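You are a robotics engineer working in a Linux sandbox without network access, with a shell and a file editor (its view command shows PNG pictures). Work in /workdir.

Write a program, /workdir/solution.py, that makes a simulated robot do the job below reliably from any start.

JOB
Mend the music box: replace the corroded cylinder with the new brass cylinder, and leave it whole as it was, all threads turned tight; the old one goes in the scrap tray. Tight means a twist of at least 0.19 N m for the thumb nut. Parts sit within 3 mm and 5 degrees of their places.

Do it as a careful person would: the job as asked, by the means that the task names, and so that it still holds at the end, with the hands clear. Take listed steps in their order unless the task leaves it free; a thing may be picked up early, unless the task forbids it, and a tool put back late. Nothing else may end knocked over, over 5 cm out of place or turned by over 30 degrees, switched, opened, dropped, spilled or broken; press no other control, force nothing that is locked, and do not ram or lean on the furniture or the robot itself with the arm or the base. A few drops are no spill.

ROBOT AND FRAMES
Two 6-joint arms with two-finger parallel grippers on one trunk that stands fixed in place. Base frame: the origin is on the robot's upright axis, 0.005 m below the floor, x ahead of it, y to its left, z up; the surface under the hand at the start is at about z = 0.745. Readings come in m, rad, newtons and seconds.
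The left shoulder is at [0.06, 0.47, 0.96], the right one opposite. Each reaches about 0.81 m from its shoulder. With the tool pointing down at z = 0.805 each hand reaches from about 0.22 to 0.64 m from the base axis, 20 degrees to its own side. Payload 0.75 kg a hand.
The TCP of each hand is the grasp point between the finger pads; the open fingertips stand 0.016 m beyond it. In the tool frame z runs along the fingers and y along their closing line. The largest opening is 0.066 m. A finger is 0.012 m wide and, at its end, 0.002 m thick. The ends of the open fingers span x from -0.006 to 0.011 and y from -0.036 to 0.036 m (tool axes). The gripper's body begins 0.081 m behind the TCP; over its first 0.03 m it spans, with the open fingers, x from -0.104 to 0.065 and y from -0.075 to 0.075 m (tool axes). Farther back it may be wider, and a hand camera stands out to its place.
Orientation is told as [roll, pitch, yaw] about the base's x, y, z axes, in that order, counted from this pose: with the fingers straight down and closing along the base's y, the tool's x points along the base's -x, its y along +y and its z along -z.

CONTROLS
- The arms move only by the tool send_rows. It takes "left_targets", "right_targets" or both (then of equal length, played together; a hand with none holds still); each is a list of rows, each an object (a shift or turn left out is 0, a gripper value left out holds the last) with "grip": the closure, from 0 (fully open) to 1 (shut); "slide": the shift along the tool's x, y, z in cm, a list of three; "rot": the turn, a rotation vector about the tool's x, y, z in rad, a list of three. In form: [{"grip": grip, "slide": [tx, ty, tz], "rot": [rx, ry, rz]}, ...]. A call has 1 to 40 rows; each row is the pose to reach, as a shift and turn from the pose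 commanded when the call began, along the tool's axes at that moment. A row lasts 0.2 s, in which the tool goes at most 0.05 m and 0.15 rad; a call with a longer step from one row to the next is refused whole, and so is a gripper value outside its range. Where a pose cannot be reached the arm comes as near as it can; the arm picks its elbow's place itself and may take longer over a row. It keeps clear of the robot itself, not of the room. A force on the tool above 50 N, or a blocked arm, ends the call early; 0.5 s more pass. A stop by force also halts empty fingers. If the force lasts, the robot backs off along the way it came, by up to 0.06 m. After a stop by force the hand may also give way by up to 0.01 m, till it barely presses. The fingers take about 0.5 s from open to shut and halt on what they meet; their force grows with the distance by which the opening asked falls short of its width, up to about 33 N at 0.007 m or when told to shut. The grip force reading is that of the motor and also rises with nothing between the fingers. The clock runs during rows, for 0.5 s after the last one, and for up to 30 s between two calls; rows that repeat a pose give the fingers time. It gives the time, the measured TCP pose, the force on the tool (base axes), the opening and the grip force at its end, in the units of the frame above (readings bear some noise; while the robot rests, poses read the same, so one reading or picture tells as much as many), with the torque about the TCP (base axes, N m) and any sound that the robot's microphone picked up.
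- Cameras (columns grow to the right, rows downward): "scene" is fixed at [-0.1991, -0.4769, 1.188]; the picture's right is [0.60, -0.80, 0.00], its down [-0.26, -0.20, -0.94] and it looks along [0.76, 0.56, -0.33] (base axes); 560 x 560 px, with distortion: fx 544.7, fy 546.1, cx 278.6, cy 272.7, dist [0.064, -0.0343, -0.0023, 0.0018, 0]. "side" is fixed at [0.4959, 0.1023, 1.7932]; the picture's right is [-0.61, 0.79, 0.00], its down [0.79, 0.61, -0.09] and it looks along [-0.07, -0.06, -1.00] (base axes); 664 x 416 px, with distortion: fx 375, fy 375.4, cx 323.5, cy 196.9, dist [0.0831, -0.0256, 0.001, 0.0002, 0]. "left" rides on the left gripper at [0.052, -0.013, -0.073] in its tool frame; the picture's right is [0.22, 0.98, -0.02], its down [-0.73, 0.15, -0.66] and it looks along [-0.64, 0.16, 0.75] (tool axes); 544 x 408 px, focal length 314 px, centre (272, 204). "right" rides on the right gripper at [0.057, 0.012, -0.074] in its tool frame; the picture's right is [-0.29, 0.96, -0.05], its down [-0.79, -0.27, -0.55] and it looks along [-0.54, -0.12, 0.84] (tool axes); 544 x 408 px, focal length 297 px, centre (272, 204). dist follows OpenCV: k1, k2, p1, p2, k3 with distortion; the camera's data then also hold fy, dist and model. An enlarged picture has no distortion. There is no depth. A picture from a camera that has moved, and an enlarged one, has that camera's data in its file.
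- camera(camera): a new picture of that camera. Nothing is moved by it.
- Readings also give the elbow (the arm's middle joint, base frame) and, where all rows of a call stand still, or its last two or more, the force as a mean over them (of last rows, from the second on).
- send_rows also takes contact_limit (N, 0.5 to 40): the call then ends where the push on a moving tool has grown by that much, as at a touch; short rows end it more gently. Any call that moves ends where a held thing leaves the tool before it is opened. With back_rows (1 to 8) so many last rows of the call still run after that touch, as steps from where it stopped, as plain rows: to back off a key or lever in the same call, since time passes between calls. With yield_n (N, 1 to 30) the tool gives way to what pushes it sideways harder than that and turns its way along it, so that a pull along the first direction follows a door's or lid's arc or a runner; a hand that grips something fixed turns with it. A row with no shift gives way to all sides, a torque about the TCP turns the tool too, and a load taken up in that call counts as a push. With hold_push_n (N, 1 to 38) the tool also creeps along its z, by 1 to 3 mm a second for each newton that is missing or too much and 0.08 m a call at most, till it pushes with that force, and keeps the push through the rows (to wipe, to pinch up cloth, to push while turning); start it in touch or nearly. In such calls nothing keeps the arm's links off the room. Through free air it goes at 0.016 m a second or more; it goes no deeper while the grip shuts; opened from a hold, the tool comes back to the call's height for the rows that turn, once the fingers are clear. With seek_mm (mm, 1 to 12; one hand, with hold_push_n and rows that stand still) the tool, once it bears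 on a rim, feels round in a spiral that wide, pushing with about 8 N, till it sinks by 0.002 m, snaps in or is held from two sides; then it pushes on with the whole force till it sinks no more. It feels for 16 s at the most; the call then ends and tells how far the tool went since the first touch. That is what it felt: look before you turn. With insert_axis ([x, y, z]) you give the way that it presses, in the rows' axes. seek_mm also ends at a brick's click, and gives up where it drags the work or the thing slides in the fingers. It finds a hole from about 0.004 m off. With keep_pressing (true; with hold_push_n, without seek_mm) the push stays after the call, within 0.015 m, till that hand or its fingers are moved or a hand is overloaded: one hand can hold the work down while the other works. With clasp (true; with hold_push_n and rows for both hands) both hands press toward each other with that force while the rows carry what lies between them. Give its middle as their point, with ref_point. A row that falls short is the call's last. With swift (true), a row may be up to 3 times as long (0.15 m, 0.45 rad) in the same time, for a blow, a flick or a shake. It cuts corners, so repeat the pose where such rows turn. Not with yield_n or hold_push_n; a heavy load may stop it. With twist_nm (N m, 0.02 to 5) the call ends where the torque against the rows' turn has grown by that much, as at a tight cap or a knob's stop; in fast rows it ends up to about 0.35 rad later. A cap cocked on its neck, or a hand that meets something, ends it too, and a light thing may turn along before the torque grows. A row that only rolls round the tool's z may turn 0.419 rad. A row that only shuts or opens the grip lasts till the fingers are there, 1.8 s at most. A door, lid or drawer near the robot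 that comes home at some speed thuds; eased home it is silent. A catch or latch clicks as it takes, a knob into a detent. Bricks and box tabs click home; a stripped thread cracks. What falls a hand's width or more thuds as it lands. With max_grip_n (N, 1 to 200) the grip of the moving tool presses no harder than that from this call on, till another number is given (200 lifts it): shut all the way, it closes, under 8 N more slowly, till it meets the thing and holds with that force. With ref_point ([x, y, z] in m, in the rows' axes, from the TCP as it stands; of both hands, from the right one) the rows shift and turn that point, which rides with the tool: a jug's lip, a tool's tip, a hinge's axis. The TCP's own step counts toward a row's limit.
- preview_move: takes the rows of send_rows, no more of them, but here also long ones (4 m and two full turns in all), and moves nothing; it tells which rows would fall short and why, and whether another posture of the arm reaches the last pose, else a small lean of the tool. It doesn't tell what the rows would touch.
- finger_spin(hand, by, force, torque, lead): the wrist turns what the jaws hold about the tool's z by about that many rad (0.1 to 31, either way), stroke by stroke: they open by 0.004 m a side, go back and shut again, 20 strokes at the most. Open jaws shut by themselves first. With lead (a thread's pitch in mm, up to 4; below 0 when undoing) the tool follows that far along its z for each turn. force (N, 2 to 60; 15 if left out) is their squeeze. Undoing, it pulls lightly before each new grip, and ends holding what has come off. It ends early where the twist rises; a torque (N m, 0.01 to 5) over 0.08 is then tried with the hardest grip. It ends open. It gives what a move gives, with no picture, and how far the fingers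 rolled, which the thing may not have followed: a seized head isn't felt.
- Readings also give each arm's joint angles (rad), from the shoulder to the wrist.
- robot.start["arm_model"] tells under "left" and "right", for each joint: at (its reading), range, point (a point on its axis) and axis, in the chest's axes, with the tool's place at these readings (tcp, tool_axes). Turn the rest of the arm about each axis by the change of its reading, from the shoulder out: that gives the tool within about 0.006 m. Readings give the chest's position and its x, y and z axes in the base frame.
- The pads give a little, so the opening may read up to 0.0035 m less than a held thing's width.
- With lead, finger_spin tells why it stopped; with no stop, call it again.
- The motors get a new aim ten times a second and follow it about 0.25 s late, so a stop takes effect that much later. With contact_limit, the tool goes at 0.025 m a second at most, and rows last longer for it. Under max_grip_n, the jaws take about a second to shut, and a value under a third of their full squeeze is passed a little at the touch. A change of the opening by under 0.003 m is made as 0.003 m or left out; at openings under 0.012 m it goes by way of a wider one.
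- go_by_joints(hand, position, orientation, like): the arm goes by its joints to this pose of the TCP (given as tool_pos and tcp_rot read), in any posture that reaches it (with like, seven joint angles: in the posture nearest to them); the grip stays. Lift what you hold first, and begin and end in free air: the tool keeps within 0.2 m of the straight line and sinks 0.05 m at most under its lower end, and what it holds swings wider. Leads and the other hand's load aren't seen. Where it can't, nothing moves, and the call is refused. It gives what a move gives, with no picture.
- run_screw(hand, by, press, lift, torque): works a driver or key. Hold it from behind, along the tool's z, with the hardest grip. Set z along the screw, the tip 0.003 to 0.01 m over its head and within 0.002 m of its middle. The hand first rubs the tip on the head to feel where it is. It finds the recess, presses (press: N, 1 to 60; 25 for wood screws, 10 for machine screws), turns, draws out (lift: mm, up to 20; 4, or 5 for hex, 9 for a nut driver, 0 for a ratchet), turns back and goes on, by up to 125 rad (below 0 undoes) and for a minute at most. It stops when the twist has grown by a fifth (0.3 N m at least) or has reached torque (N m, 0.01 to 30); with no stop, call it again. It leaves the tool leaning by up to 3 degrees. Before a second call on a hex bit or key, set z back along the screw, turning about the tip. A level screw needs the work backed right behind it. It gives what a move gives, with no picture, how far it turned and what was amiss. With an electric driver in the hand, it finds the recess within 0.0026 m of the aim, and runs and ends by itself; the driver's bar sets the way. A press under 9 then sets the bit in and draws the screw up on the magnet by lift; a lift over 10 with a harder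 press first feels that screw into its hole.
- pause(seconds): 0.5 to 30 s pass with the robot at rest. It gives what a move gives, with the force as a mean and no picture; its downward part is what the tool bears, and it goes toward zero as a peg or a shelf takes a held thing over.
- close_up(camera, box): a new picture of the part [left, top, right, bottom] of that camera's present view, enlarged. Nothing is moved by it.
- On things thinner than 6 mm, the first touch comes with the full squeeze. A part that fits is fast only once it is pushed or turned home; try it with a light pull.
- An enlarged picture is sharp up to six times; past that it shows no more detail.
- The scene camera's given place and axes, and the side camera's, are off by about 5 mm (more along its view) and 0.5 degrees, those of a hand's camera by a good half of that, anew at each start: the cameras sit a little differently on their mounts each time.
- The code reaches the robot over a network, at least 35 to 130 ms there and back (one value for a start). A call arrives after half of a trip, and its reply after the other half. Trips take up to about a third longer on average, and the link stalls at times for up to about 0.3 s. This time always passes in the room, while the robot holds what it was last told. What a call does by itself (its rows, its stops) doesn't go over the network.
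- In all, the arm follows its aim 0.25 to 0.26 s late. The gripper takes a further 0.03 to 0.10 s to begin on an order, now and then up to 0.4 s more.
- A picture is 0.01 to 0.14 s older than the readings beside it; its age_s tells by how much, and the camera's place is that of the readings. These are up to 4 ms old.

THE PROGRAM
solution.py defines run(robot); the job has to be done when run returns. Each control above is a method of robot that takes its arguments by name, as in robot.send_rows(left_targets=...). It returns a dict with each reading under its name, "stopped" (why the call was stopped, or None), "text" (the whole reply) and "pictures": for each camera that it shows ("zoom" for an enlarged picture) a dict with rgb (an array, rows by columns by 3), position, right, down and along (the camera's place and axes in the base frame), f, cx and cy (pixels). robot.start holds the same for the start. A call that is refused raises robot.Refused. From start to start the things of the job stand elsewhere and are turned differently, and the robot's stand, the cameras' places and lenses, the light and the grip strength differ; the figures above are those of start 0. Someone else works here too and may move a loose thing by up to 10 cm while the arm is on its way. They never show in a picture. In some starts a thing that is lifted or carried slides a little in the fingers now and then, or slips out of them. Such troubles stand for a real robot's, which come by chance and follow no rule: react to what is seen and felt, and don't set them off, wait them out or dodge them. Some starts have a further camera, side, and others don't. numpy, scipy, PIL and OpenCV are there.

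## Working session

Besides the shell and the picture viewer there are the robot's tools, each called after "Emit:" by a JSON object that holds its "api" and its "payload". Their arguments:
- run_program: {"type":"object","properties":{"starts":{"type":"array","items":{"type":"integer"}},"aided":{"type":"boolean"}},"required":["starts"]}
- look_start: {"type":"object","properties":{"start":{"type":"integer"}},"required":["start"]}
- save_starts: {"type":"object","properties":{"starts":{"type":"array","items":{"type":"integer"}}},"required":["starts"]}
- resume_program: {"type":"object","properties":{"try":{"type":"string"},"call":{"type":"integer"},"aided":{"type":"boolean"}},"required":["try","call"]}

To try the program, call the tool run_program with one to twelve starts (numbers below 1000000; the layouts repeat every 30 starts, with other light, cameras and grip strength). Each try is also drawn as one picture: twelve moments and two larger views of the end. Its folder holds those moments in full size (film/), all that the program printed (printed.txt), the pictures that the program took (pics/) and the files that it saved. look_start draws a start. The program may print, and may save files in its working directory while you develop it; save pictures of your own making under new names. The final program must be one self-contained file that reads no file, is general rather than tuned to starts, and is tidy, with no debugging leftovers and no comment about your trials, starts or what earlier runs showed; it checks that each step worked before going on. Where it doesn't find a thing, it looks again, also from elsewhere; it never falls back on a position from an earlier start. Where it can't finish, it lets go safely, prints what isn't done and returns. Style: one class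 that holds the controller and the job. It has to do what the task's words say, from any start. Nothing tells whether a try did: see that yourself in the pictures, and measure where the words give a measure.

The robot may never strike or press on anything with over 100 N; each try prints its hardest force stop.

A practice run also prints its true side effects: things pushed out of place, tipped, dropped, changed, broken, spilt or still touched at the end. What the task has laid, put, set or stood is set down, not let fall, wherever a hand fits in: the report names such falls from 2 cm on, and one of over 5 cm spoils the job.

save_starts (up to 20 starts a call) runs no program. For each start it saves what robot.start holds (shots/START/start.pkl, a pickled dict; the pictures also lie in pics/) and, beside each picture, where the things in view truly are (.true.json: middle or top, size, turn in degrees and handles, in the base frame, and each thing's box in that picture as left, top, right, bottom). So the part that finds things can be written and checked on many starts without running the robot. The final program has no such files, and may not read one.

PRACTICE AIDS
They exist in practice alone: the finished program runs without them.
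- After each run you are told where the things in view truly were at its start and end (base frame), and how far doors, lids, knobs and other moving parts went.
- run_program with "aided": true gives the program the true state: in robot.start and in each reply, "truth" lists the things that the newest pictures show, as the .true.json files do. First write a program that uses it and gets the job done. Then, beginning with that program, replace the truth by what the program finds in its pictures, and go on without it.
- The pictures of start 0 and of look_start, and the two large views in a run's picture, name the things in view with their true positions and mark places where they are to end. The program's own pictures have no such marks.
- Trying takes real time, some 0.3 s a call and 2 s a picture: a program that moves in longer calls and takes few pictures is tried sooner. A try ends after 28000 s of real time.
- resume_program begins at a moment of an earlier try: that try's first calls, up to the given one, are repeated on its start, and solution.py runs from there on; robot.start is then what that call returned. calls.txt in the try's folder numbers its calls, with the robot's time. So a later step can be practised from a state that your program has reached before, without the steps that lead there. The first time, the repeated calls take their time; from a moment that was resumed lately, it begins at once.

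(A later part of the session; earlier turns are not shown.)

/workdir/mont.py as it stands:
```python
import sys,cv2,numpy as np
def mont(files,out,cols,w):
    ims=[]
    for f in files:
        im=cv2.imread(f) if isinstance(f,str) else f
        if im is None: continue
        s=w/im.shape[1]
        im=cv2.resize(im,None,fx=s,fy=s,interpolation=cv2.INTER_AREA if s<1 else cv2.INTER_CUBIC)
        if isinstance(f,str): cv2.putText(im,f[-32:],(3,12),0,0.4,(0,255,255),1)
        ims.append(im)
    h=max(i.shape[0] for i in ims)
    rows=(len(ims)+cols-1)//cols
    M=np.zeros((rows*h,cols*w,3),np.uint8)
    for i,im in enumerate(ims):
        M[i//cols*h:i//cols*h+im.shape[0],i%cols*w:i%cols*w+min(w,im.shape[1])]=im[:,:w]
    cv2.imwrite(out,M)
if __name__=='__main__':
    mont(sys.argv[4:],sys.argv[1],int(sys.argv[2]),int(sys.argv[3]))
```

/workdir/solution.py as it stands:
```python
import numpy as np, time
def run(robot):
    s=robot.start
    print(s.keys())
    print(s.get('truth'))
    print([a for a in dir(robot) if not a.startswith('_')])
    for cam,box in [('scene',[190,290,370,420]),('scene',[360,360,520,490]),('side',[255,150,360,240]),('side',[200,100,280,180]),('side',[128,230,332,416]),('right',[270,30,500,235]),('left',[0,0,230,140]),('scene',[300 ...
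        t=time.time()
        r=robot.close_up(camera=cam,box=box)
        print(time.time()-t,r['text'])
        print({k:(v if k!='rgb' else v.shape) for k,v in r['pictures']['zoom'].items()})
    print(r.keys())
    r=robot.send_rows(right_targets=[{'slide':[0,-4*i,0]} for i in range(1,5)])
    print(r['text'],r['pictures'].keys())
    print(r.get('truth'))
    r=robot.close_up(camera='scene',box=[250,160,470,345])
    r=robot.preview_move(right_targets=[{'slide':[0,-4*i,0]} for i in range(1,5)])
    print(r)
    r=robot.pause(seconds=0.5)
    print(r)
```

View /workdir/v/a.png

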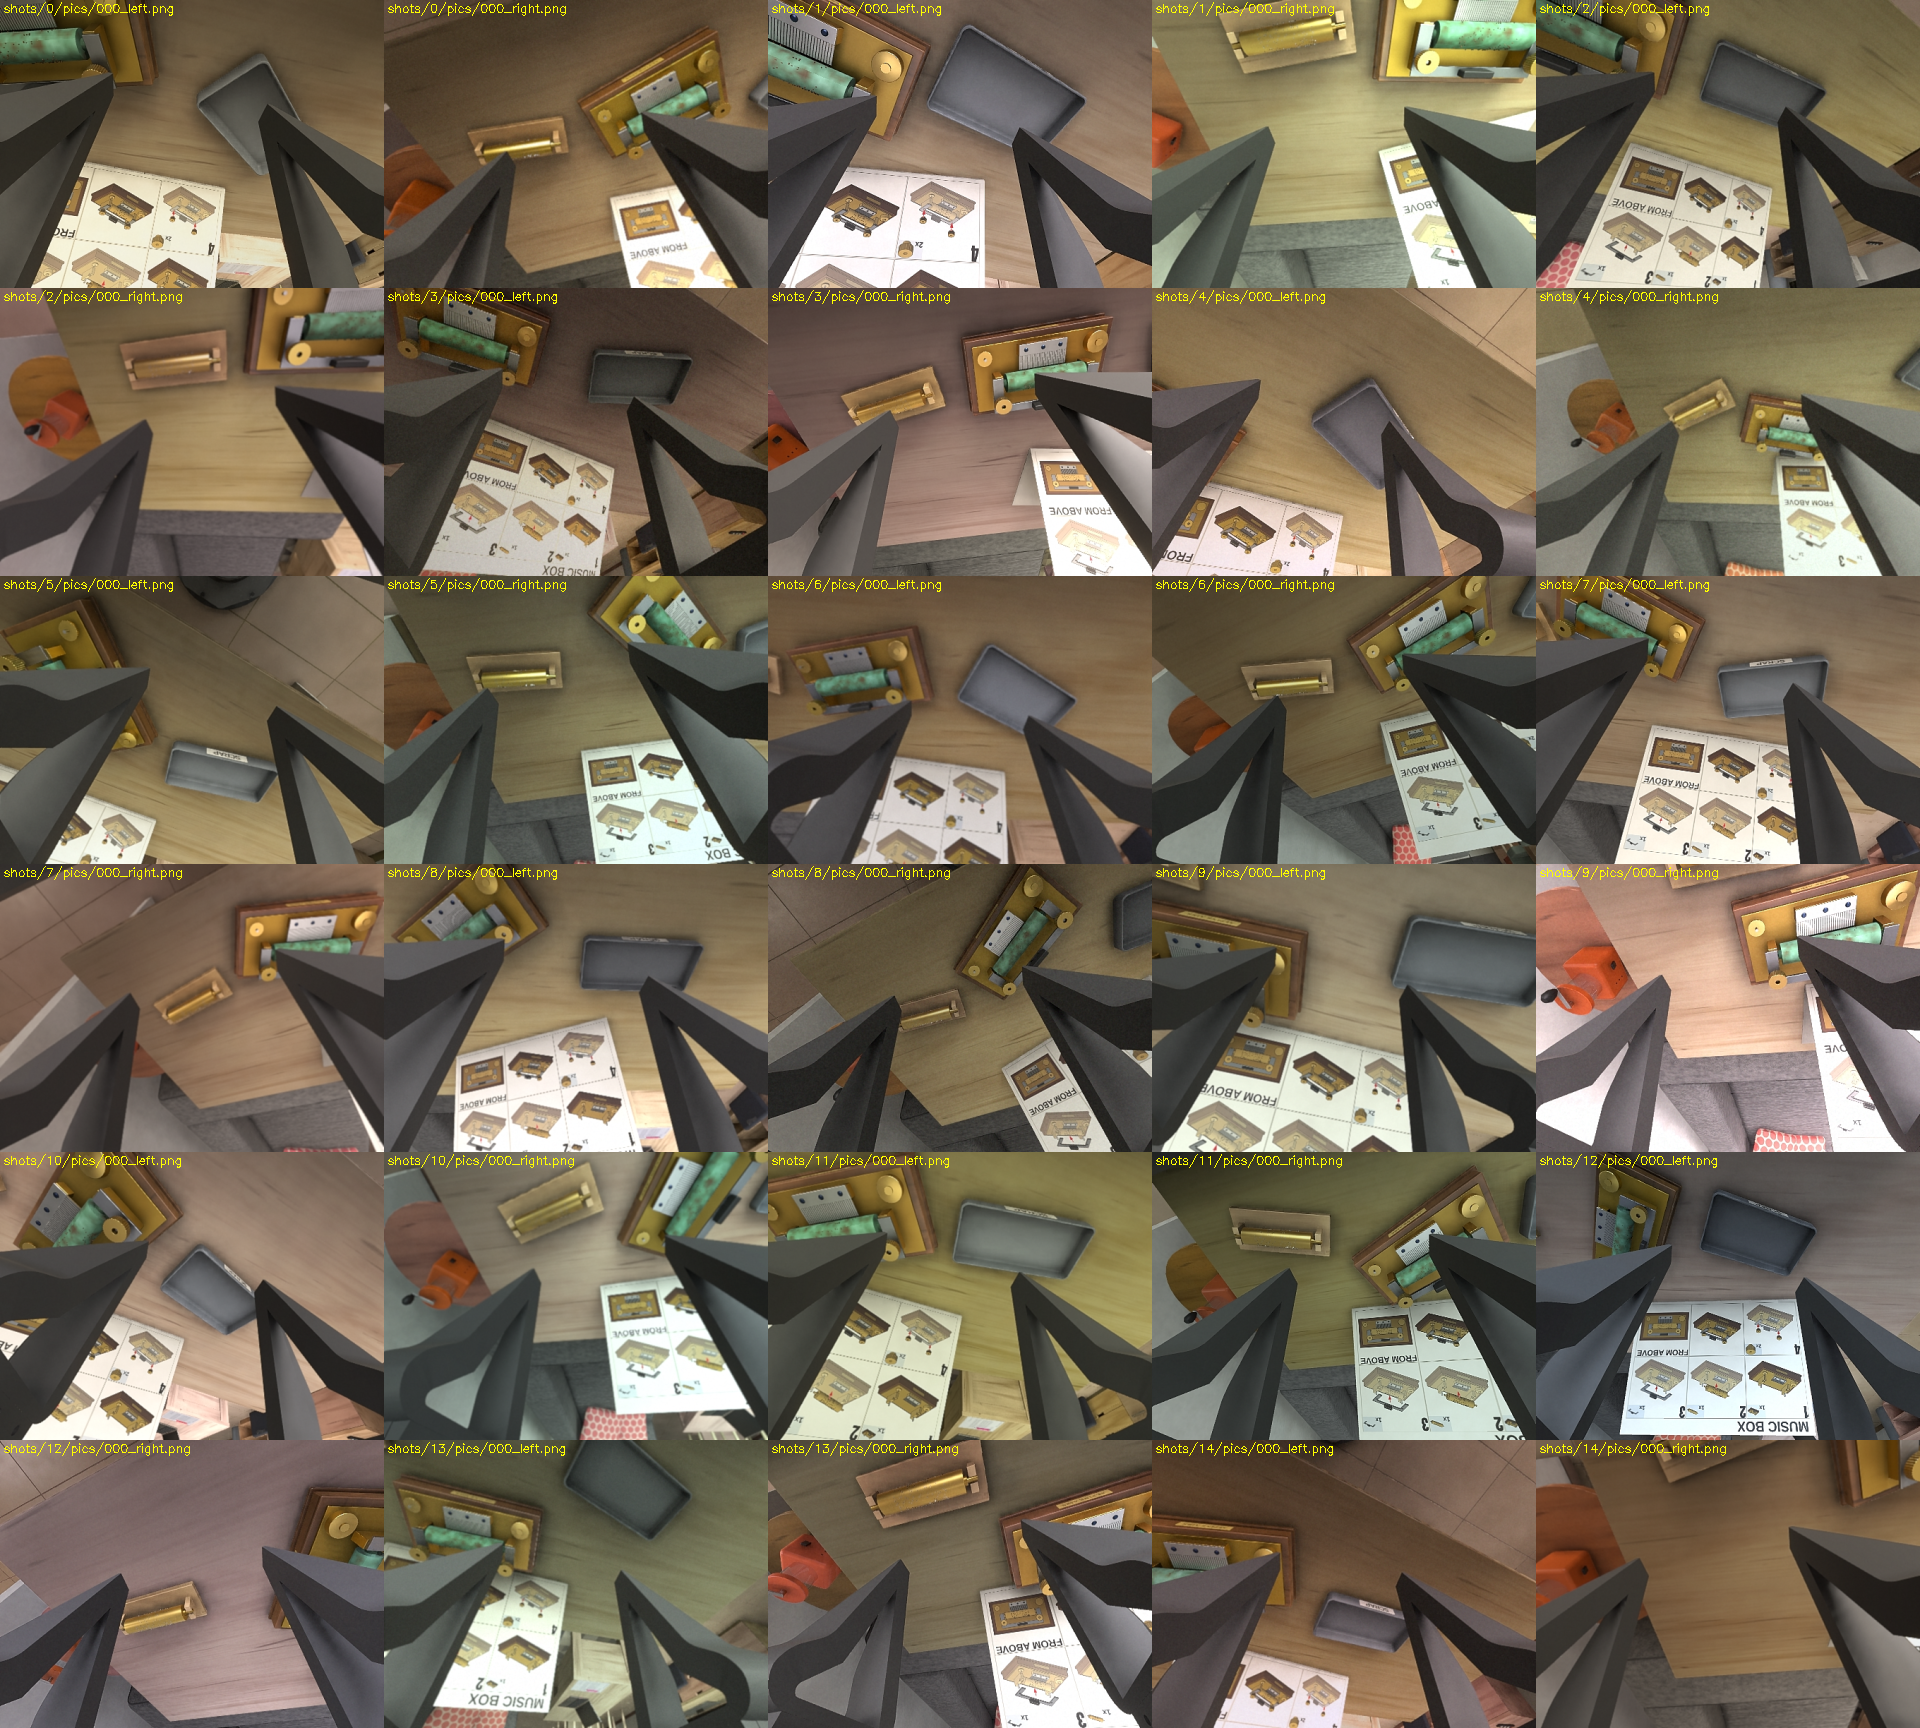

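```bash
cd /workdir; cat > reach.py <<'E'
import json,glob,numpy as np
def things(s):
    th={}
    for f in glob.glob(f'shots/{s}/pics/*.true.json'):
        for t in json.load(open(f))['things']:
            th[(t['name'],tuple(t.get('centre',t.get('top'))))]=t
    return [th[k] for k in sorted(th)]
if __name__=='__main__':
  for s in range(20):
    o=''
    for t in things(s):
        if t['name'] in('thumb nut','brass cylinder','corroded cylinder','scrap tray','bearing bridge'):
            c=np.array(t['centre'][:2])
            if t['name']=='bearing bridge':
                y=np.radians(t['yaw']); c=c+0.022*np.array([-np.sin(y),np.cos(y)])
            o+=' %s L%.2f R%.2f |'%(t['name'][:5],np.hypot(*(c-[.06,.47])),np.hypot(*(c-[.06,-.47])))
    print(s,o)
E
python3 reach.py
cat > devlog.py <<'E'

import pickle as _pk, time as _tm, traceback as _tb
class _Rec:
    """development only: records every call"""
    def __init__(s, robot):
        s._r = robot; s.start = robot.start; s.Refused = robot.Refused
        s.log = [('start', {}, s._slim(robot.start), 0)]
    def _slim(s, r):
        d = {k: v for k, v in r.items() if k != 'pictures'}
        d['pictures'] = {c: {k: v for k, v in p.items() if k != 'rgb'} for c, p in r['pictures'].items()}
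        return d
    def __getattr__(s, n):
        def f(**kw):
            t = _tm.time()
            try:
                r = getattr(s._r, n)(**kw)
            except s.Refused as e:
                s.log.append((n, kw, {'refused': str(e), 'pictures': {}}, 0)); print('REFUSED', n, e); raise
            s.log.append((n, kw, s._slim(r), _tm.time() - t))
            return r
        return f
_run = run
def run(robot):
    rec = _Rec(robot); t = _tm.time(); c = _tm.process_time()
    try:
        _run(rec)
    except Exception:
        print(_tb.format_exc())
    finally:
        _pk.dump(rec.log, open('log.pkl', 'wb'))
        print('real %.0f s, cpu %.0f s, calls %d' % (_tm.time() - t, _tm.process_time() - c, len(rec.log)))
E
cat > lib0.py <<'E'
import numpy as np
from scipy.spatial.transform import Rotation as Ro
np.set_printoptions(precision=4,suppress=True,linewidth=200)
DOWN=np.diag([-1.,1,-1])
def T(R=np.eye(3),p=(0,0,0)):
    M=np.eye(4);M[:3,:3]=R;M[:3,3]=p;return M
def rv(v): return Ro.from_rotvec(v).as_matrix()
def lg(R): return Ro.from_matrix(R).as_rotvec()
def Rz(a): return rv([0,0,a])
inv=np.linalg.inv
def read(r,h): return T(Ro.from_euler('xyz',r[h+'_tcp_rot']).as_matrix()@DOWN,r[h+'_tool_pos'])
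def tool(p,yaw=0,pitch=0,roll=0): return T(Rz(np.radians(yaw))@rv([0,-np.radians(pitch),0])@rv([np.radians(roll),0,0])@DOWN,p)
class X:
    def __init__(s,robot):
        s.r=robot;s.last=robot.start
        s.cmd={h:read(s.last,h) for h in('left','right')}
    def pose(s,h): return read(s.last,h)
    def rows(s,h,poses,grip=None,**kw):
        rows=[]
        for P in poses:
            D=inv(s.cmd[h])@P
            rows.append({'slide':(D[:3,3]*100).tolist(),'rot':lg(D[:3,:3]).tolist()})
            if grip is not None: rows[-1]['grip']=grip
        s.last=s.r.send_rows(**{h+'_targets':rows},**kw)
        s.cmd[h]=poses[-1]
        if s.last['stopped']:
            print('stopped',s.last['stopped']); s.cmd[h]=s.pose(h)
        return s.last
    def go(s,h,P,step=0.04,hold=0,**kw):
        A=s.cmd[h]; d=P[:3,3]-A[:3,3]; w=lg(P[:3,:3]@A[:3,:3].T)
        n=int(max(1,np.ceil(np.linalg.norm(d)/step),np.ceil(np.linalg.norm(w)/0.14)))
        return s.rows(h,[T(rv(w*i/n)@A[:3,:3],A[:3,3]+d*i/n) for i in range(1,n+1)]+[P]*hold,**kw)
    def truth(s,name): return [t for t in s.last['truth'] if t['name']==name]
E
cat > e1.py <<'E'
def run(robot):
    x=X(robot)
    x.go('left',tool([0.3,0.5,1.05]))
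    h='right'
    P=tool([0.42,-0.1,0.92])
    x.go(h,P)
    for i in range(3):
        x.last=robot.pause(seconds=1); print('pause',(x.pose(h)[:3,3]-P[:3,3])*1000)
    for ax in range(3):
        for d in [1,2,3,4,5,6,5,4,3,2,1,0,-1,-2,-3,-2,-1,0]:
            Q=P.copy();Q[ax,3]+=d/1000
            x.go(h,Q)
            print(ax,d,((x.pose(h)[:3,3]-P[:3,3])*1000).round(1),x.last[h+'_tcp_rot'],x.last[h+'_contact_force'])
    for d in [(0,0,0),(1,0,0),(2,0,0),(2,1,0),(1,1,0),(0,0,0),(0,0,1),(0,0,-1)]:
        Q=P.copy();Q[:3,3]+=np.array(d)/1000
        ps=[]
        for i in range(12):
            a=0.005*(1-i/12); S=Q.copy(); S[:3,3]+=a*np.array([np.cos(i*np.pi/2),np.sin(i*np.pi/2),0]); ps.append(S)
        x.rows(h,ps+[Q])
        print('dither',d,((x.pose(h)[:3,3]-P[:3,3])*1000).round(1),x.last[h+'_tcp_rot'],x.last[h+'_contact_force'])
    for p,yaw,pitch in [((0.45,-0.03,0.92),0,0),((0.45,-0.03,0.92),60,0),((0.45,-0.03,0.92),120,0),((0.45,-0.03,0.92),180,0),((0.45,-0.03,0.92),60,0),((0.45,-0.03,0.92),-60,0),((0.45,-0.03,0.92),-110,0),((0.38,-0.02,0.92),0,0),((0.35,-0.02,1.0),0,0),((0.40,-0.1,0.9),60,20),((0.483,-0.067,0.87),14,0),((0.483,-0.067,0.87),104,0),((0.47,0.0,0.87),50,20),((0.41,-0.26,0.9),0,0),((0.45,-0.26,0.85),81,0),((0.45,-0.26,0.85),-99,0),((0.45,-0.26,0.85),0,0)]:
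        x.go(h,tool(p,yaw,pitch),hold=2)
        robot.camera(camera=h)
    x.go(h,tool([0.35,-0.4,0.95]))
    for g in(0,0.3,0.6,0.85,1):
        x.go(h,x.cmd[h],grip=g,hold=2); print(g,x.last[h+'_gripper_width'],x.last[h+'_gripper_force'])
        robot.camera(camera=h)
        robot.close_up(camera=h,box=[136,102,408,306])
    h='left'
    for p,yaw,pitch in [((0.43,0.05,0.92),0,0),((0.43,0.05,0.92),-60,0),((0.43,0.05,0.92),-120,0),((0.43,0.05,0.92),-180,0),((0.43,0.05,0.92),-60,0),((0.43,0.05,0.92),60,0),((0.43,0.05,0.92),110,0),((0.38,0.0,0.92),0,0),((0.35,0.0,1.0),0,0),((0.38,0.1,0.9),-60,20),((0.45,0.068,0.87),14,0),((0.45,0.068,0.87),-76,0),((0.47,0.0,0.87),-50,20),((0.45,0.29,0.92),0,0),((0.53,0.29,0.85),48,0),((0.53,0.29,0.85),-42,0)]:
        x.go(h,tool(p,yaw,pitch),hold=2)
        robot.camera(camera=h)
E
cat lib0.py e1.py devlog.py > solution.py
```

```text
0  beari L0.63 R0.63 | brass L0.83 R0.44 | corro L0.61 R0.60 | scrap L0.50 R0.89 | thumb L0.56 R0.66 | thumb L0.68 R0.58 |
1  beari L0.72 R0.49 | brass L0.89 R0.28 | corro L0.69 R0.47 | scrap L0.49 R0.68 | thumb L0.76 R0.43 | thumb L0.66 R0.55 |
2  beari L0.62 R0.54 | brass L0.82 R0.34 | corro L0.59 R0.53 | scrap L0.43 R0.80 | thumb L0.67 R0.47 | thumb L0.56 R0.61 |
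3  beari L0.62 R0.60 | brass L0.79 R0.41 | corro L0.59 R0.58 | scrap L0.41 R0.86 | thumb L0.66 R0.54 | thumb L0.56 R0.65 |
4  beari L0.86 R0.62 | brass L0.95 R0.43 | corro L0.82 R0.59 | scrap L0.54 R0.79 | thumb L0.88 R0.56 | thumb L0.82 R0.67 |
5  beari L0.78 R0.45 | brass L1.00 R0.34 | corro L0.74 R0.45 | scrap L0.61 R0.73 | thumb L0.77 R0.38 | thumb L0.77 R0.52 |
6  beari L0.59 R0.65 | brass L0.79 R0.45 | corro L0.58 R0.62 | scrap L0.41 R0.87 | thumb L0.53 R0.68 | thumb L0.65 R0.60 |
7  beari L0.61 R0.61 | brass L0.81 R0.49 | corro L0.58 R0.59 | scrap L0.44 R0.86 | thumb L0.64 R0.54 | thumb L0.56 R0.66 |
8  beari L0.61 R0.56 | brass L0.86 R0.49 | corro L0.61 R0.52 | scrap L0.38 R0.79 | thumb L0.54 R0.56 | thumb L0.67 R0.54 |
9  beari L0.74 R0.57 | brass L0.75 R0.36 | corro L0.72 R0.54 | scrap L0.40 R0.79 | thumb L0.80 R0.52 | thumb L0.68 R0.61 |
10  beari L0.71 R0.54 | brass L0.93 R0.35 | corro L0.73 R0.50 | scrap L0.59 R0.72 | thumb L0.65 R0.51 | thumb L0.79 R0.55 |
11  beari L0.61 R0.63 | brass L0.79 R0.33 | corro L0.60 R0.59 | scrap L0.39 R0.81 | thumb L0.54 R0.65 | thumb L0.68 R0.59 |
12  beari L0.54 R0.80 | brass L0.78 R0.59 | corro L0.55 R0.76 | scrap L0.42 R0.95 | thumb L0.48 R0.76 | thumb L0.61 R0.81 |
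13  beari L0.63 R0.72 | brass L0.69 R0.42 | corro L0.60 R0.69 | scrap L0.32 R0.86 | thumb L0.57 R0.77 | thumb L0.67 R0.66 |
14  beari L0.73 R0.59 | brass L0.89 R0.38 | corro L0.71 R0.56 | scrap L0.59 R0.83 | thumb L0.67 R0.62 | thumb L0.79 R0.54 |
15  beari L0.68 R0.48 | brass L0.91 R0.29 | corro L0.66 R0.45 | scrap L0.43 R0.72 | thumb L0.74 R0.42 | thumb L0.61 R0.53 |
16  beari L0.63 R0.63 | brass L0.84 R0.45 | corro L0.61 R0.60 | scrap L0.44 R0.83 | thumb L0.56 R0.67 | thumb L0.68 R0.57 |
17  beari L0.70 R0.60 | brass L0.91 R0.42 | corro L0.68 R0.56 | scrap L0.47 R0.80 | thumb L0.63 R0.63 | thumb L0.76 R0.55 |
18  beari L0.50 R0.75 | brass L0.69 R0.48 | corro L0.48 R0.72 | scrap L0.28 R0.92 | thumb L0.44 R0.79 | thumb L0.55 R0.69 |
19  beari L0.49 R0.73 | brass L0.73 R0.53 | corro L0.48 R0.69 | scrap L0.24 R0.89 | thumb L0.42 R0.75 | thumb L0.56 R0.68 |
```

Emit:
{"api": "run_program", "payload": {"starts": [0], "aided": true}}

```text
start 0: the program ran to its end; ended at 173 s after 149 calls; force stops 1, the hardest at 70 N; side effects: none; picture: runs/003_start0/film.png
truly, at the start (base frame, m): music box middle [0.441, -0.006, 0.789], turned -76.0 degrees; brass cylinder middle [0.449, -0.261, 0.778], turned -99.0 degrees; bearing bridge middle [0.458, -0.002, 0.824], turned -76.0 degrees; thumb nut middle [0.45, 0.068, 0.828], turned 178.0 degrees; thumb nut middle [0.483, -0.067, 0.828], turned -76.0 degrees; corroded cylinder middle [0.441, -0.006, 0.81], turned -76.0 degrees; scrap top [0.529, 0.292, 0.749], turned -132.0 degrees; scrap tray middle [0.529, 0.292, 0.759], turned -132.0 degrees; cylinder holder middle [0.449, -0.261, 0.764], turned -99.0 degrees; music box leaflet middle [0.794, 0.071, 0.878], turned -97.0 degrees
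truly, at the end (base frame, m): music box middle [0.441, -0.006, 0.789], turned -76.0 degrees; brass cylinder middle [0.449, -0.261, 0.778], turned -99.0 degrees; bearing bridge middle [0.458, -0.002, 0.824], turned -76.0 degrees; thumb nut middle [0.45, 0.068, 0.828], turned 178.0 degrees; thumb nut middle [0.483, -0.067, 0.828], turned -76.0 degrees; corroded cylinder middle [0.441, -0.006, 0.81], turned -76.0 degrees; scrap top [0.529, 0.292, 0.749], turned -132.0 degrees; scrap tray middle [0.529, 0.292, 0.759], turned -132.0 degrees; cylinder holder middle [0.449, -0.261, 0.764], turned -99.0 degrees; music box leaflet middle [0.794, 0.071, 0.878], turned -97.0 degrees
0.009, 0.014, 0.002] [7.3, 7.7, 0.7]
1 -1 [-0.8 -1.4 -7.8] [-0.009, 0.014, 0.002] [0.9, 2.0, -2.4]
1 0 [-0.2 -1.  -7.2] [-0.007, 0.012, 0.002] [-3.2, -4.3, -2.6]
2 1 [-0.4 -1.2 -7. ] [-0.008, 0.014, 0.001] [-2.6, -1.9, -3.2]
2 2 [-0.1 -0.8 -5. ] [-0.009, 0.012, 0.002] [-4.1, -3.4, -2.6]
2 3 [-0.3 -0.9 -4.8] [-0.009, 0.014, 0.002] [-1.7, -1.7, -2.5]
2 4 [-0.5 -1.2 -4.8] [-0.01, 0.016, 0.002] [-1.0, -2.3, -3.8]
2 5 [-0.5 -1.5 -5.1] [-0.012, 0.016, 0.002] [-0.4, -0.2, -3.2]
2 6 [-0.4 -1.2 -3.4] [-0.012, 0.016, 0.002] [-1.7, -2.6, -3.1]
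2 5 [-0.4 -1.2 -3.4] [-0.012, 0.016, 0.002] [2.2, 2.6, -2.6]
2 4 [-0.4 -1.2 -3.4] [-0.012, 0.016, 0.002] [4.5, 3.8, 0.2]
2 3 [-0.4 -1.2 -3.4] [-0.012, 0.016, 0.002] [-0.7, -0.6, -2.2]
2 2 [-0.1 -0.9 -3.4] [-0.01, 0.016, 0.002] [0.4, 0.1, -1.1]
2 1 [ 0.4 -0.3 -3.5] [-0.007, 0.012, 0.002] [4.7, 5.7, 0.5]
2 0 [ 0.8  0.1 -3.6] [-0.005, 0.009, 0.002] [6.9, 6.9, 0.9]
2 -1 [ 0.9  0.5 -3.7] [-0.004, 0.009, 0.002] [3.7, 5.3, 1.6]
2 -2 [ 0.9  0.2 -5. ] [-0.004, 0.009, 0.002] [6.2, 5.7, 1.8]
2 -3 [ 1.2  0.5 -5. ] [-0.002, 0.007, 0.002] [4.2, 4.0, -0.1]
2 -2 [ 1.1  0.4 -5.5] [-0.002, 0.007, 0.002] [5.4, 4.9, 0.9]
2 -1 [ 1.1  0.4 -5.5] [-0.002, 0.007, 0.002] [4.6, 4.5, -0.1]
2 0 [ 1.1  0.4 -5.5] [-0.002, 0.007, 0.002] [3.1, 2.6, -1.2]
dither (0, 0, 0) [ 0.   0.1 -5.3] [-0.005, 0.011, 0.002] [3.8, 4.3, -0.7]
dither (1, 0, 0) [ 1.1 -0.4 -4.5] [-0.005, 0.009, 0.002] [1.2, 1.5, -0.9]
dither (2, 0, 0) [ 1.5  0.3 -2.7] [-0.003, 0.009, -0.002] [0.2, 0.2, -1.2]
dither (2, 1, 0) [ 1.6  1.1 -3.4] [-0.005, 0.009, 0.0] [0.9, -0.3, -1.2]
dither (1, 1, 0) [ 0.1  1.6 -4.3] [-0.007, 0.011, 0.0] [5.1, 3.8, 0.6]
dither (0, 0, 0) [-0.8  0.2 -7.7] [-0.011, 0.014, 0.0] [1.2, 0.8, -2.0]
dither (0, 0, 1) [-1.1  0.3 -6.6] [-0.012, 0.016, 0.0] [4.9, 4.7, -0.8]
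dither (0, 0, -1) [-0.5  0.6 -7.1] [-0.009, 0.012, 0.0] [5.9, 6.6, 0.6]
0 0.0659 0.1
0.3 0.0459 0.0
0.6 0.0259 0.1
0.85 0.01 0.1
1 0.0 25.8
stopped stopped in row 9 (left hand): the arm was blocked (hand on the other arm); the commanded pose is now the measured one
stopped stopped in row 5 (left hand): the arm was blocked (hand on the other arm); the commanded pose is now the measured one
stopped stopped in row 10 (left hand): the arm was blocked (hand on the other arm); the commanded pose is now the measured one
stopped stopped in row 2 (left hand): the force on the tool passed its limit at 70 N (the readings are from after the stop); the commanded pose is now the measured one
real 105 s, cpu 1 s, calls 150
```

```bash
cd /workdir; head -42 runs/003_start0/printed.txt; ls runs/003_start0; python3 -c "
import pickle
L=pickle.load(open('runs/003_start0/log.pkl','rb'))
for i,(n,kw,r,t) in enumerate(L):
    if i>100: print(i,n,round(t,2),r.get('t'),r.get('left_tool_pos'),r.get('left_tcp_rot'),r.get('right_tool_pos'),(r.get('stopped')or'')[:30])
"; cd runs/003_start0/pics; python3 /workdir/mont.py /workdir/v/a.png 5 384 $(ls *right.png *zoom.png)
```

```text
pause [-1.8 -0.4  1. ]
pause [-1.8 -0.4  1. ]
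pause [-1.8 -0.4  1. ]
0 1 [-0.8  0.4  1.5] [0.0, 0.004, 0.002] [-8.6, -7.4, -1.0]
0 2 [-0.2 -0.5  1.1] [0.0, 0.005, 0.002] [-7.5, -8.2, 0.0]
0 3 [1.8 0.7 1.4] [0.004, 0.002, 0.002] [-7.2, -6.0, -2.2]
0 4 [2.6 0.4 1.6] [0.004, 0.002, 0.002] [-7.8, -9.0, -1.9]
0 5 [4.  0.7 1.1] [0.004, 0.002, 0.002] [-9.1, -9.0, -1.2]
0 6 [4.6 0.2 1.2] [0.004, 0.002, 0.002] [-8.6, -8.4, -2.4]
0 5 [4.6 0.2 1.2] [0.004, 0.002, 0.002] [-4.8, -4.5, 0.3]
0 4 [4.6 0.1 1.1] [0.004, 0.002, 0.002] [-0.3, -0.2, 0.5]
0 3 [4.6 0.1 1.1] [0.004, 0.002, 0.002] [-0.4, -0.2, 0.8]
0 2 [ 4.2 -0.3  0.4] [0.002, 0.004, 0.002] [3.7, 4.5, 1.5]
0 1 [3.4 0.5 0.2] [0.002, 0.004, 0.002] [3.9, 4.2, 1.8]
0 0 [ 1.8  0.  -2.3] [-0.002, 0.007, 0.002] [5.1, 5.8, 1.9]
0 -1 [ 0.4 -0.2 -3.7] [-0.005, 0.009, 0.002] [7.4, 6.9, 1.6]
0 -2 [ 0.2 -0.3 -4.3] [-0.005, 0.011, 0.002] [7.2, 7.4, 1.0]
0 -3 [-1.3 -0.6 -6.8] [-0.009, 0.012, 0.001] [8.2, 8.0, 1.0]
0 -2 [-1.3 -0.5 -6.8] [-0.009, 0.012, 0.001] [4.5, 5.5, 0.1]
0 -1 [-1.2 -0.5 -6.7] [-0.009, 0.012, 0.001] [-0.6, 0.2, -2.1]
0 0 [-1.   0.1 -5.8] [-0.007, 0.011, 0.001] [-4.3, -4.1, -2.7]
1 1 [-1.   0.1 -5.8] [-0.007, 0.011, 0.001] [-4.0, -4.0, -3.8]
1 2 [-0.5  0.6 -4.2] [-0.004, 0.009, 0.002] [-4.5, -4.9, -2.9]
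1 3 [ 0.6  1.5 -2. ] [-0.002, 0.007, 0.002] [-5.9, -6.7, -2.2]
1 4 [ 0.6  2.3 -1.2] [0.0, 0.005, 0.001] [-6.3, -7.2, -1.7]
1 5 [ 0.8  2.9 -0.1] [0.002, 0.003, 0.001] [-8.0, -8.3, -1.6]
1 6 [0.3 4.8 1.5] [0.003, 0.002, 0.002] [-8.5, -8.7, -1.9]
1 5 [0.3 4.9 1.5] [0.003, 0.002, 0.002] [-5.7, -5.3, -0.6]
1 4 [0.2 4.9 1.5] [0.003, 0.002, 0.002] [1.6, 1.6, 1.2]
1 3 [0.4 4.8 1.5] [0.003, 0.002, 0.004] [2.5, 2.4, 1.7]
1 2 [ 0.   3.7 -0.5] [0.0, 0.005, 0.003] [4.1, 4.1, 2.6]
1 1 [-0.4  2.6 -2.8] [-0.002, 0.007, 0.004] [4.6, 4.6, 2.2]
1 0 [-0.4  1.9 -3.1] [-0.004, 0.007, 0.002] [6.1, 6.4, 1.2]
1 -1 [-0.5  0.8 -4.5] [-0.005, 0.011, 0.002] [7.4, 7.3, 1.5]
1 -2 [-0.6 -0.1 -5.8] [-0.007, 0.012, 0.002] [8.3, 8.8, 1.1]
1 -3 [-0.8 -1.4 -7.8] [-0.009, 0.014, 0.002] [8.8, 8.4, 0.6]
1 -2 [-0.8 -1.4 -7.8] [-0.009, 0.014, 0.002] [7.3, 7.7, 0.7]
1 -1 [-0.8 -1.4 -7.8] [-0.009, 0.014, 0.002] [0.9, 2.0, -2.4]
1 0 [-0.2 -1.  -7.2] [-0.007, 0.012, 0.002] [-3.2, -4.3, -2.6]
2 1 [-0.4 -1.2 -7. ] [-0.008, 0.014, 0.001] [-2.6, -1.9, -3.2]
2 2 [-0.1 -0.8 -5. ] [-0.009, 0.012, 0.002] [-4.1, -3.4, -2.6]
2 3 [-0.3 -0.9 -4.8] [-0.009, 0.014, 0.002] [-1.7, -1.7, -2.5]
calls.txt
film
film.png
log.pkl
pics
printed.txt
solution.py
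101 camera 0.31 None None None None 
102 send_rows 0.8 125.6 [0.3012, 0.4998, 1.0467] [-0.01, 0.0, -0.002] [0.4769, -0.0894, 0.9494] 
103 send_rows 0.75 126.8 [0.3012, 0.4998, 1.0467] [-0.01, 0.0, -0.002] [0.4781, -0.0888, 0.9517] 
104 camera 0.36 None None None None 
105 close_up 0.3 None None None None 
106 send_rows 0.61 128.3 [0.3012, 0.4998, 1.0467] [-0.01, 0.0, -0.002] [0.4776, -0.0889, 0.9502] 
107 camera 0.31 None None None None 
108 close_up 0.28 None None None None 
109 send_rows 0.63 129.8 [0.3012, 0.4998, 1.0467] [-0.01, 0.0, -0.002] [0.4774, -0.089, 0.9501] 
110 camera 0.32 None None None None 
111 close_up 0.29 None None None None 
112 send_rows 0.61 131.4 [0.3012, 0.4998, 1.0467] [-0.01, 0.0, -0.002] [0.4773, -0.0892, 0.9497] 
113 camera 0.32 None None None None 
114 close_up 0.29 None None None None 
115 send_rows 0.64 132.9 [0.3012, 0.4998, 1.0467] [-0.01, 0.0, -0.002] [0.4774, -0.089, 0.9498] 
116 camera 0.49 None None None None 
117 close_up 0.27 None None None None 
118 send_rows 1.66 136.6 [0.43, 0.0499, 0.9227] [0.0, 0.0, -0.005] [0.4776, -0.0892, 0.9498] 
119 camera 0.36 None None None None 
120 send_rows 1.43 139.3 [0.4465, 0.0644, 0.9226] [0.0, 0.0, -0.947] [0.4737, -0.0857, 0.9497] 
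121 camera 0.43 None None None None 
122 send_rows 1.5 141.7 [0.4807, 0.0978, 0.9189] [0.009, 0.01, -1.675] [0.4449, -0.0607, 0.9489] stopped in row 9 (left hand): 
123 camera 0.61 None None None None 
124 send_rows 1.99 145.0 [0.4564, 0.0761, 0.9152] [-0.016, 0.01, -3.0] [0.4282, -0.0451, 0.956] 
125 camera 0.36 None None None None 
126 send_rows 2.25 149.1 [0.3867, 0.0189, 0.9159] [-0.007, 0.014, -1.255] [0.4745, -0.0858, 0.9552] 
127 camera 0.37 None None None None 
128 send_rows 0.86 150.7 [0.3626, 0.0037, 0.9155] [-0.009, 0.017, -0.92] [0.4737, -0.0832, 0.9522] stopped in row 5 (left hand): 
129 camera 0.54 None None None None 
130 send_rows 1.43 153.3 [0.3257, -0.0193, 0.9138] [-0.01, 0.031, -0.156] [0.4783, -0.0827, 0.9548] stopped in row 10 (left hand):
131 camera 0.35 None None None None 
132 send_rows 0.72 154.7 [0.3324, -0.0286, 0.9165] [-0.01, 0.026, -0.154] [0.479, -0.0815, 0.9551] 
133 camera 0.36 None None None None 
134 send_rows 0.85 156.4 [0.3182, -0.0154, 0.9608] [0.049, 0.075, -0.12] [0.4753, -0.073, 0.9817] 
135 camera 0.34 None None None None 
136 send_rows 0.51 157.4 [0.3295, -0.0063, 0.9268] [0.084, 0.066, -0.127] [0.4784, -0.079, 0.9665] stopped in row 2 (left hand): 
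137 camera 0.31 None None None None 
138 send_rows 0.77 159.3 [0.4481, 0.0606, 0.8731] [-0.01, 0.007, 0.227] [0.4776, -0.0782, 0.9665] 
139 camera 0.51 None None None None 
140 send_rows 1.45 162.8 [0.4481, 0.06, 0.8723] [-0.007, -0.012, -1.342] [0.4775, -0.0782, 0.9665] 
141 camera 0.35 None None None None 
142 send_rows 1.02 164.8 [0.4643, -0.0071, 0.8647] [-0.014, -0.344, -0.894] [0.4925, -0.0945, 0.9669] 
143 camera 0.38 None None None None 
144 send_rows 1.2 167.5 [0.452, 0.2814, 0.9141] [-0.019, 0.009, -0.019] [0.4766, -0.0767, 0.9669] 
145 camera 0.41 None None None None 
146 send_rows 0.99 169.7 [0.5283, 0.2777, 0.8513] [-0.014, 0.023, 0.814] [0.4766, -0.0768, 0.9669] 
147 camera 0.55 None None None None 
148 send_rows 1.58 173.2 [0.5301, 0.278, 0.8512] [-0.023, -0.015, -0.752] [0.4766, -0.0768, 0.9669] 
149 camera 0.37 None None None None 
```

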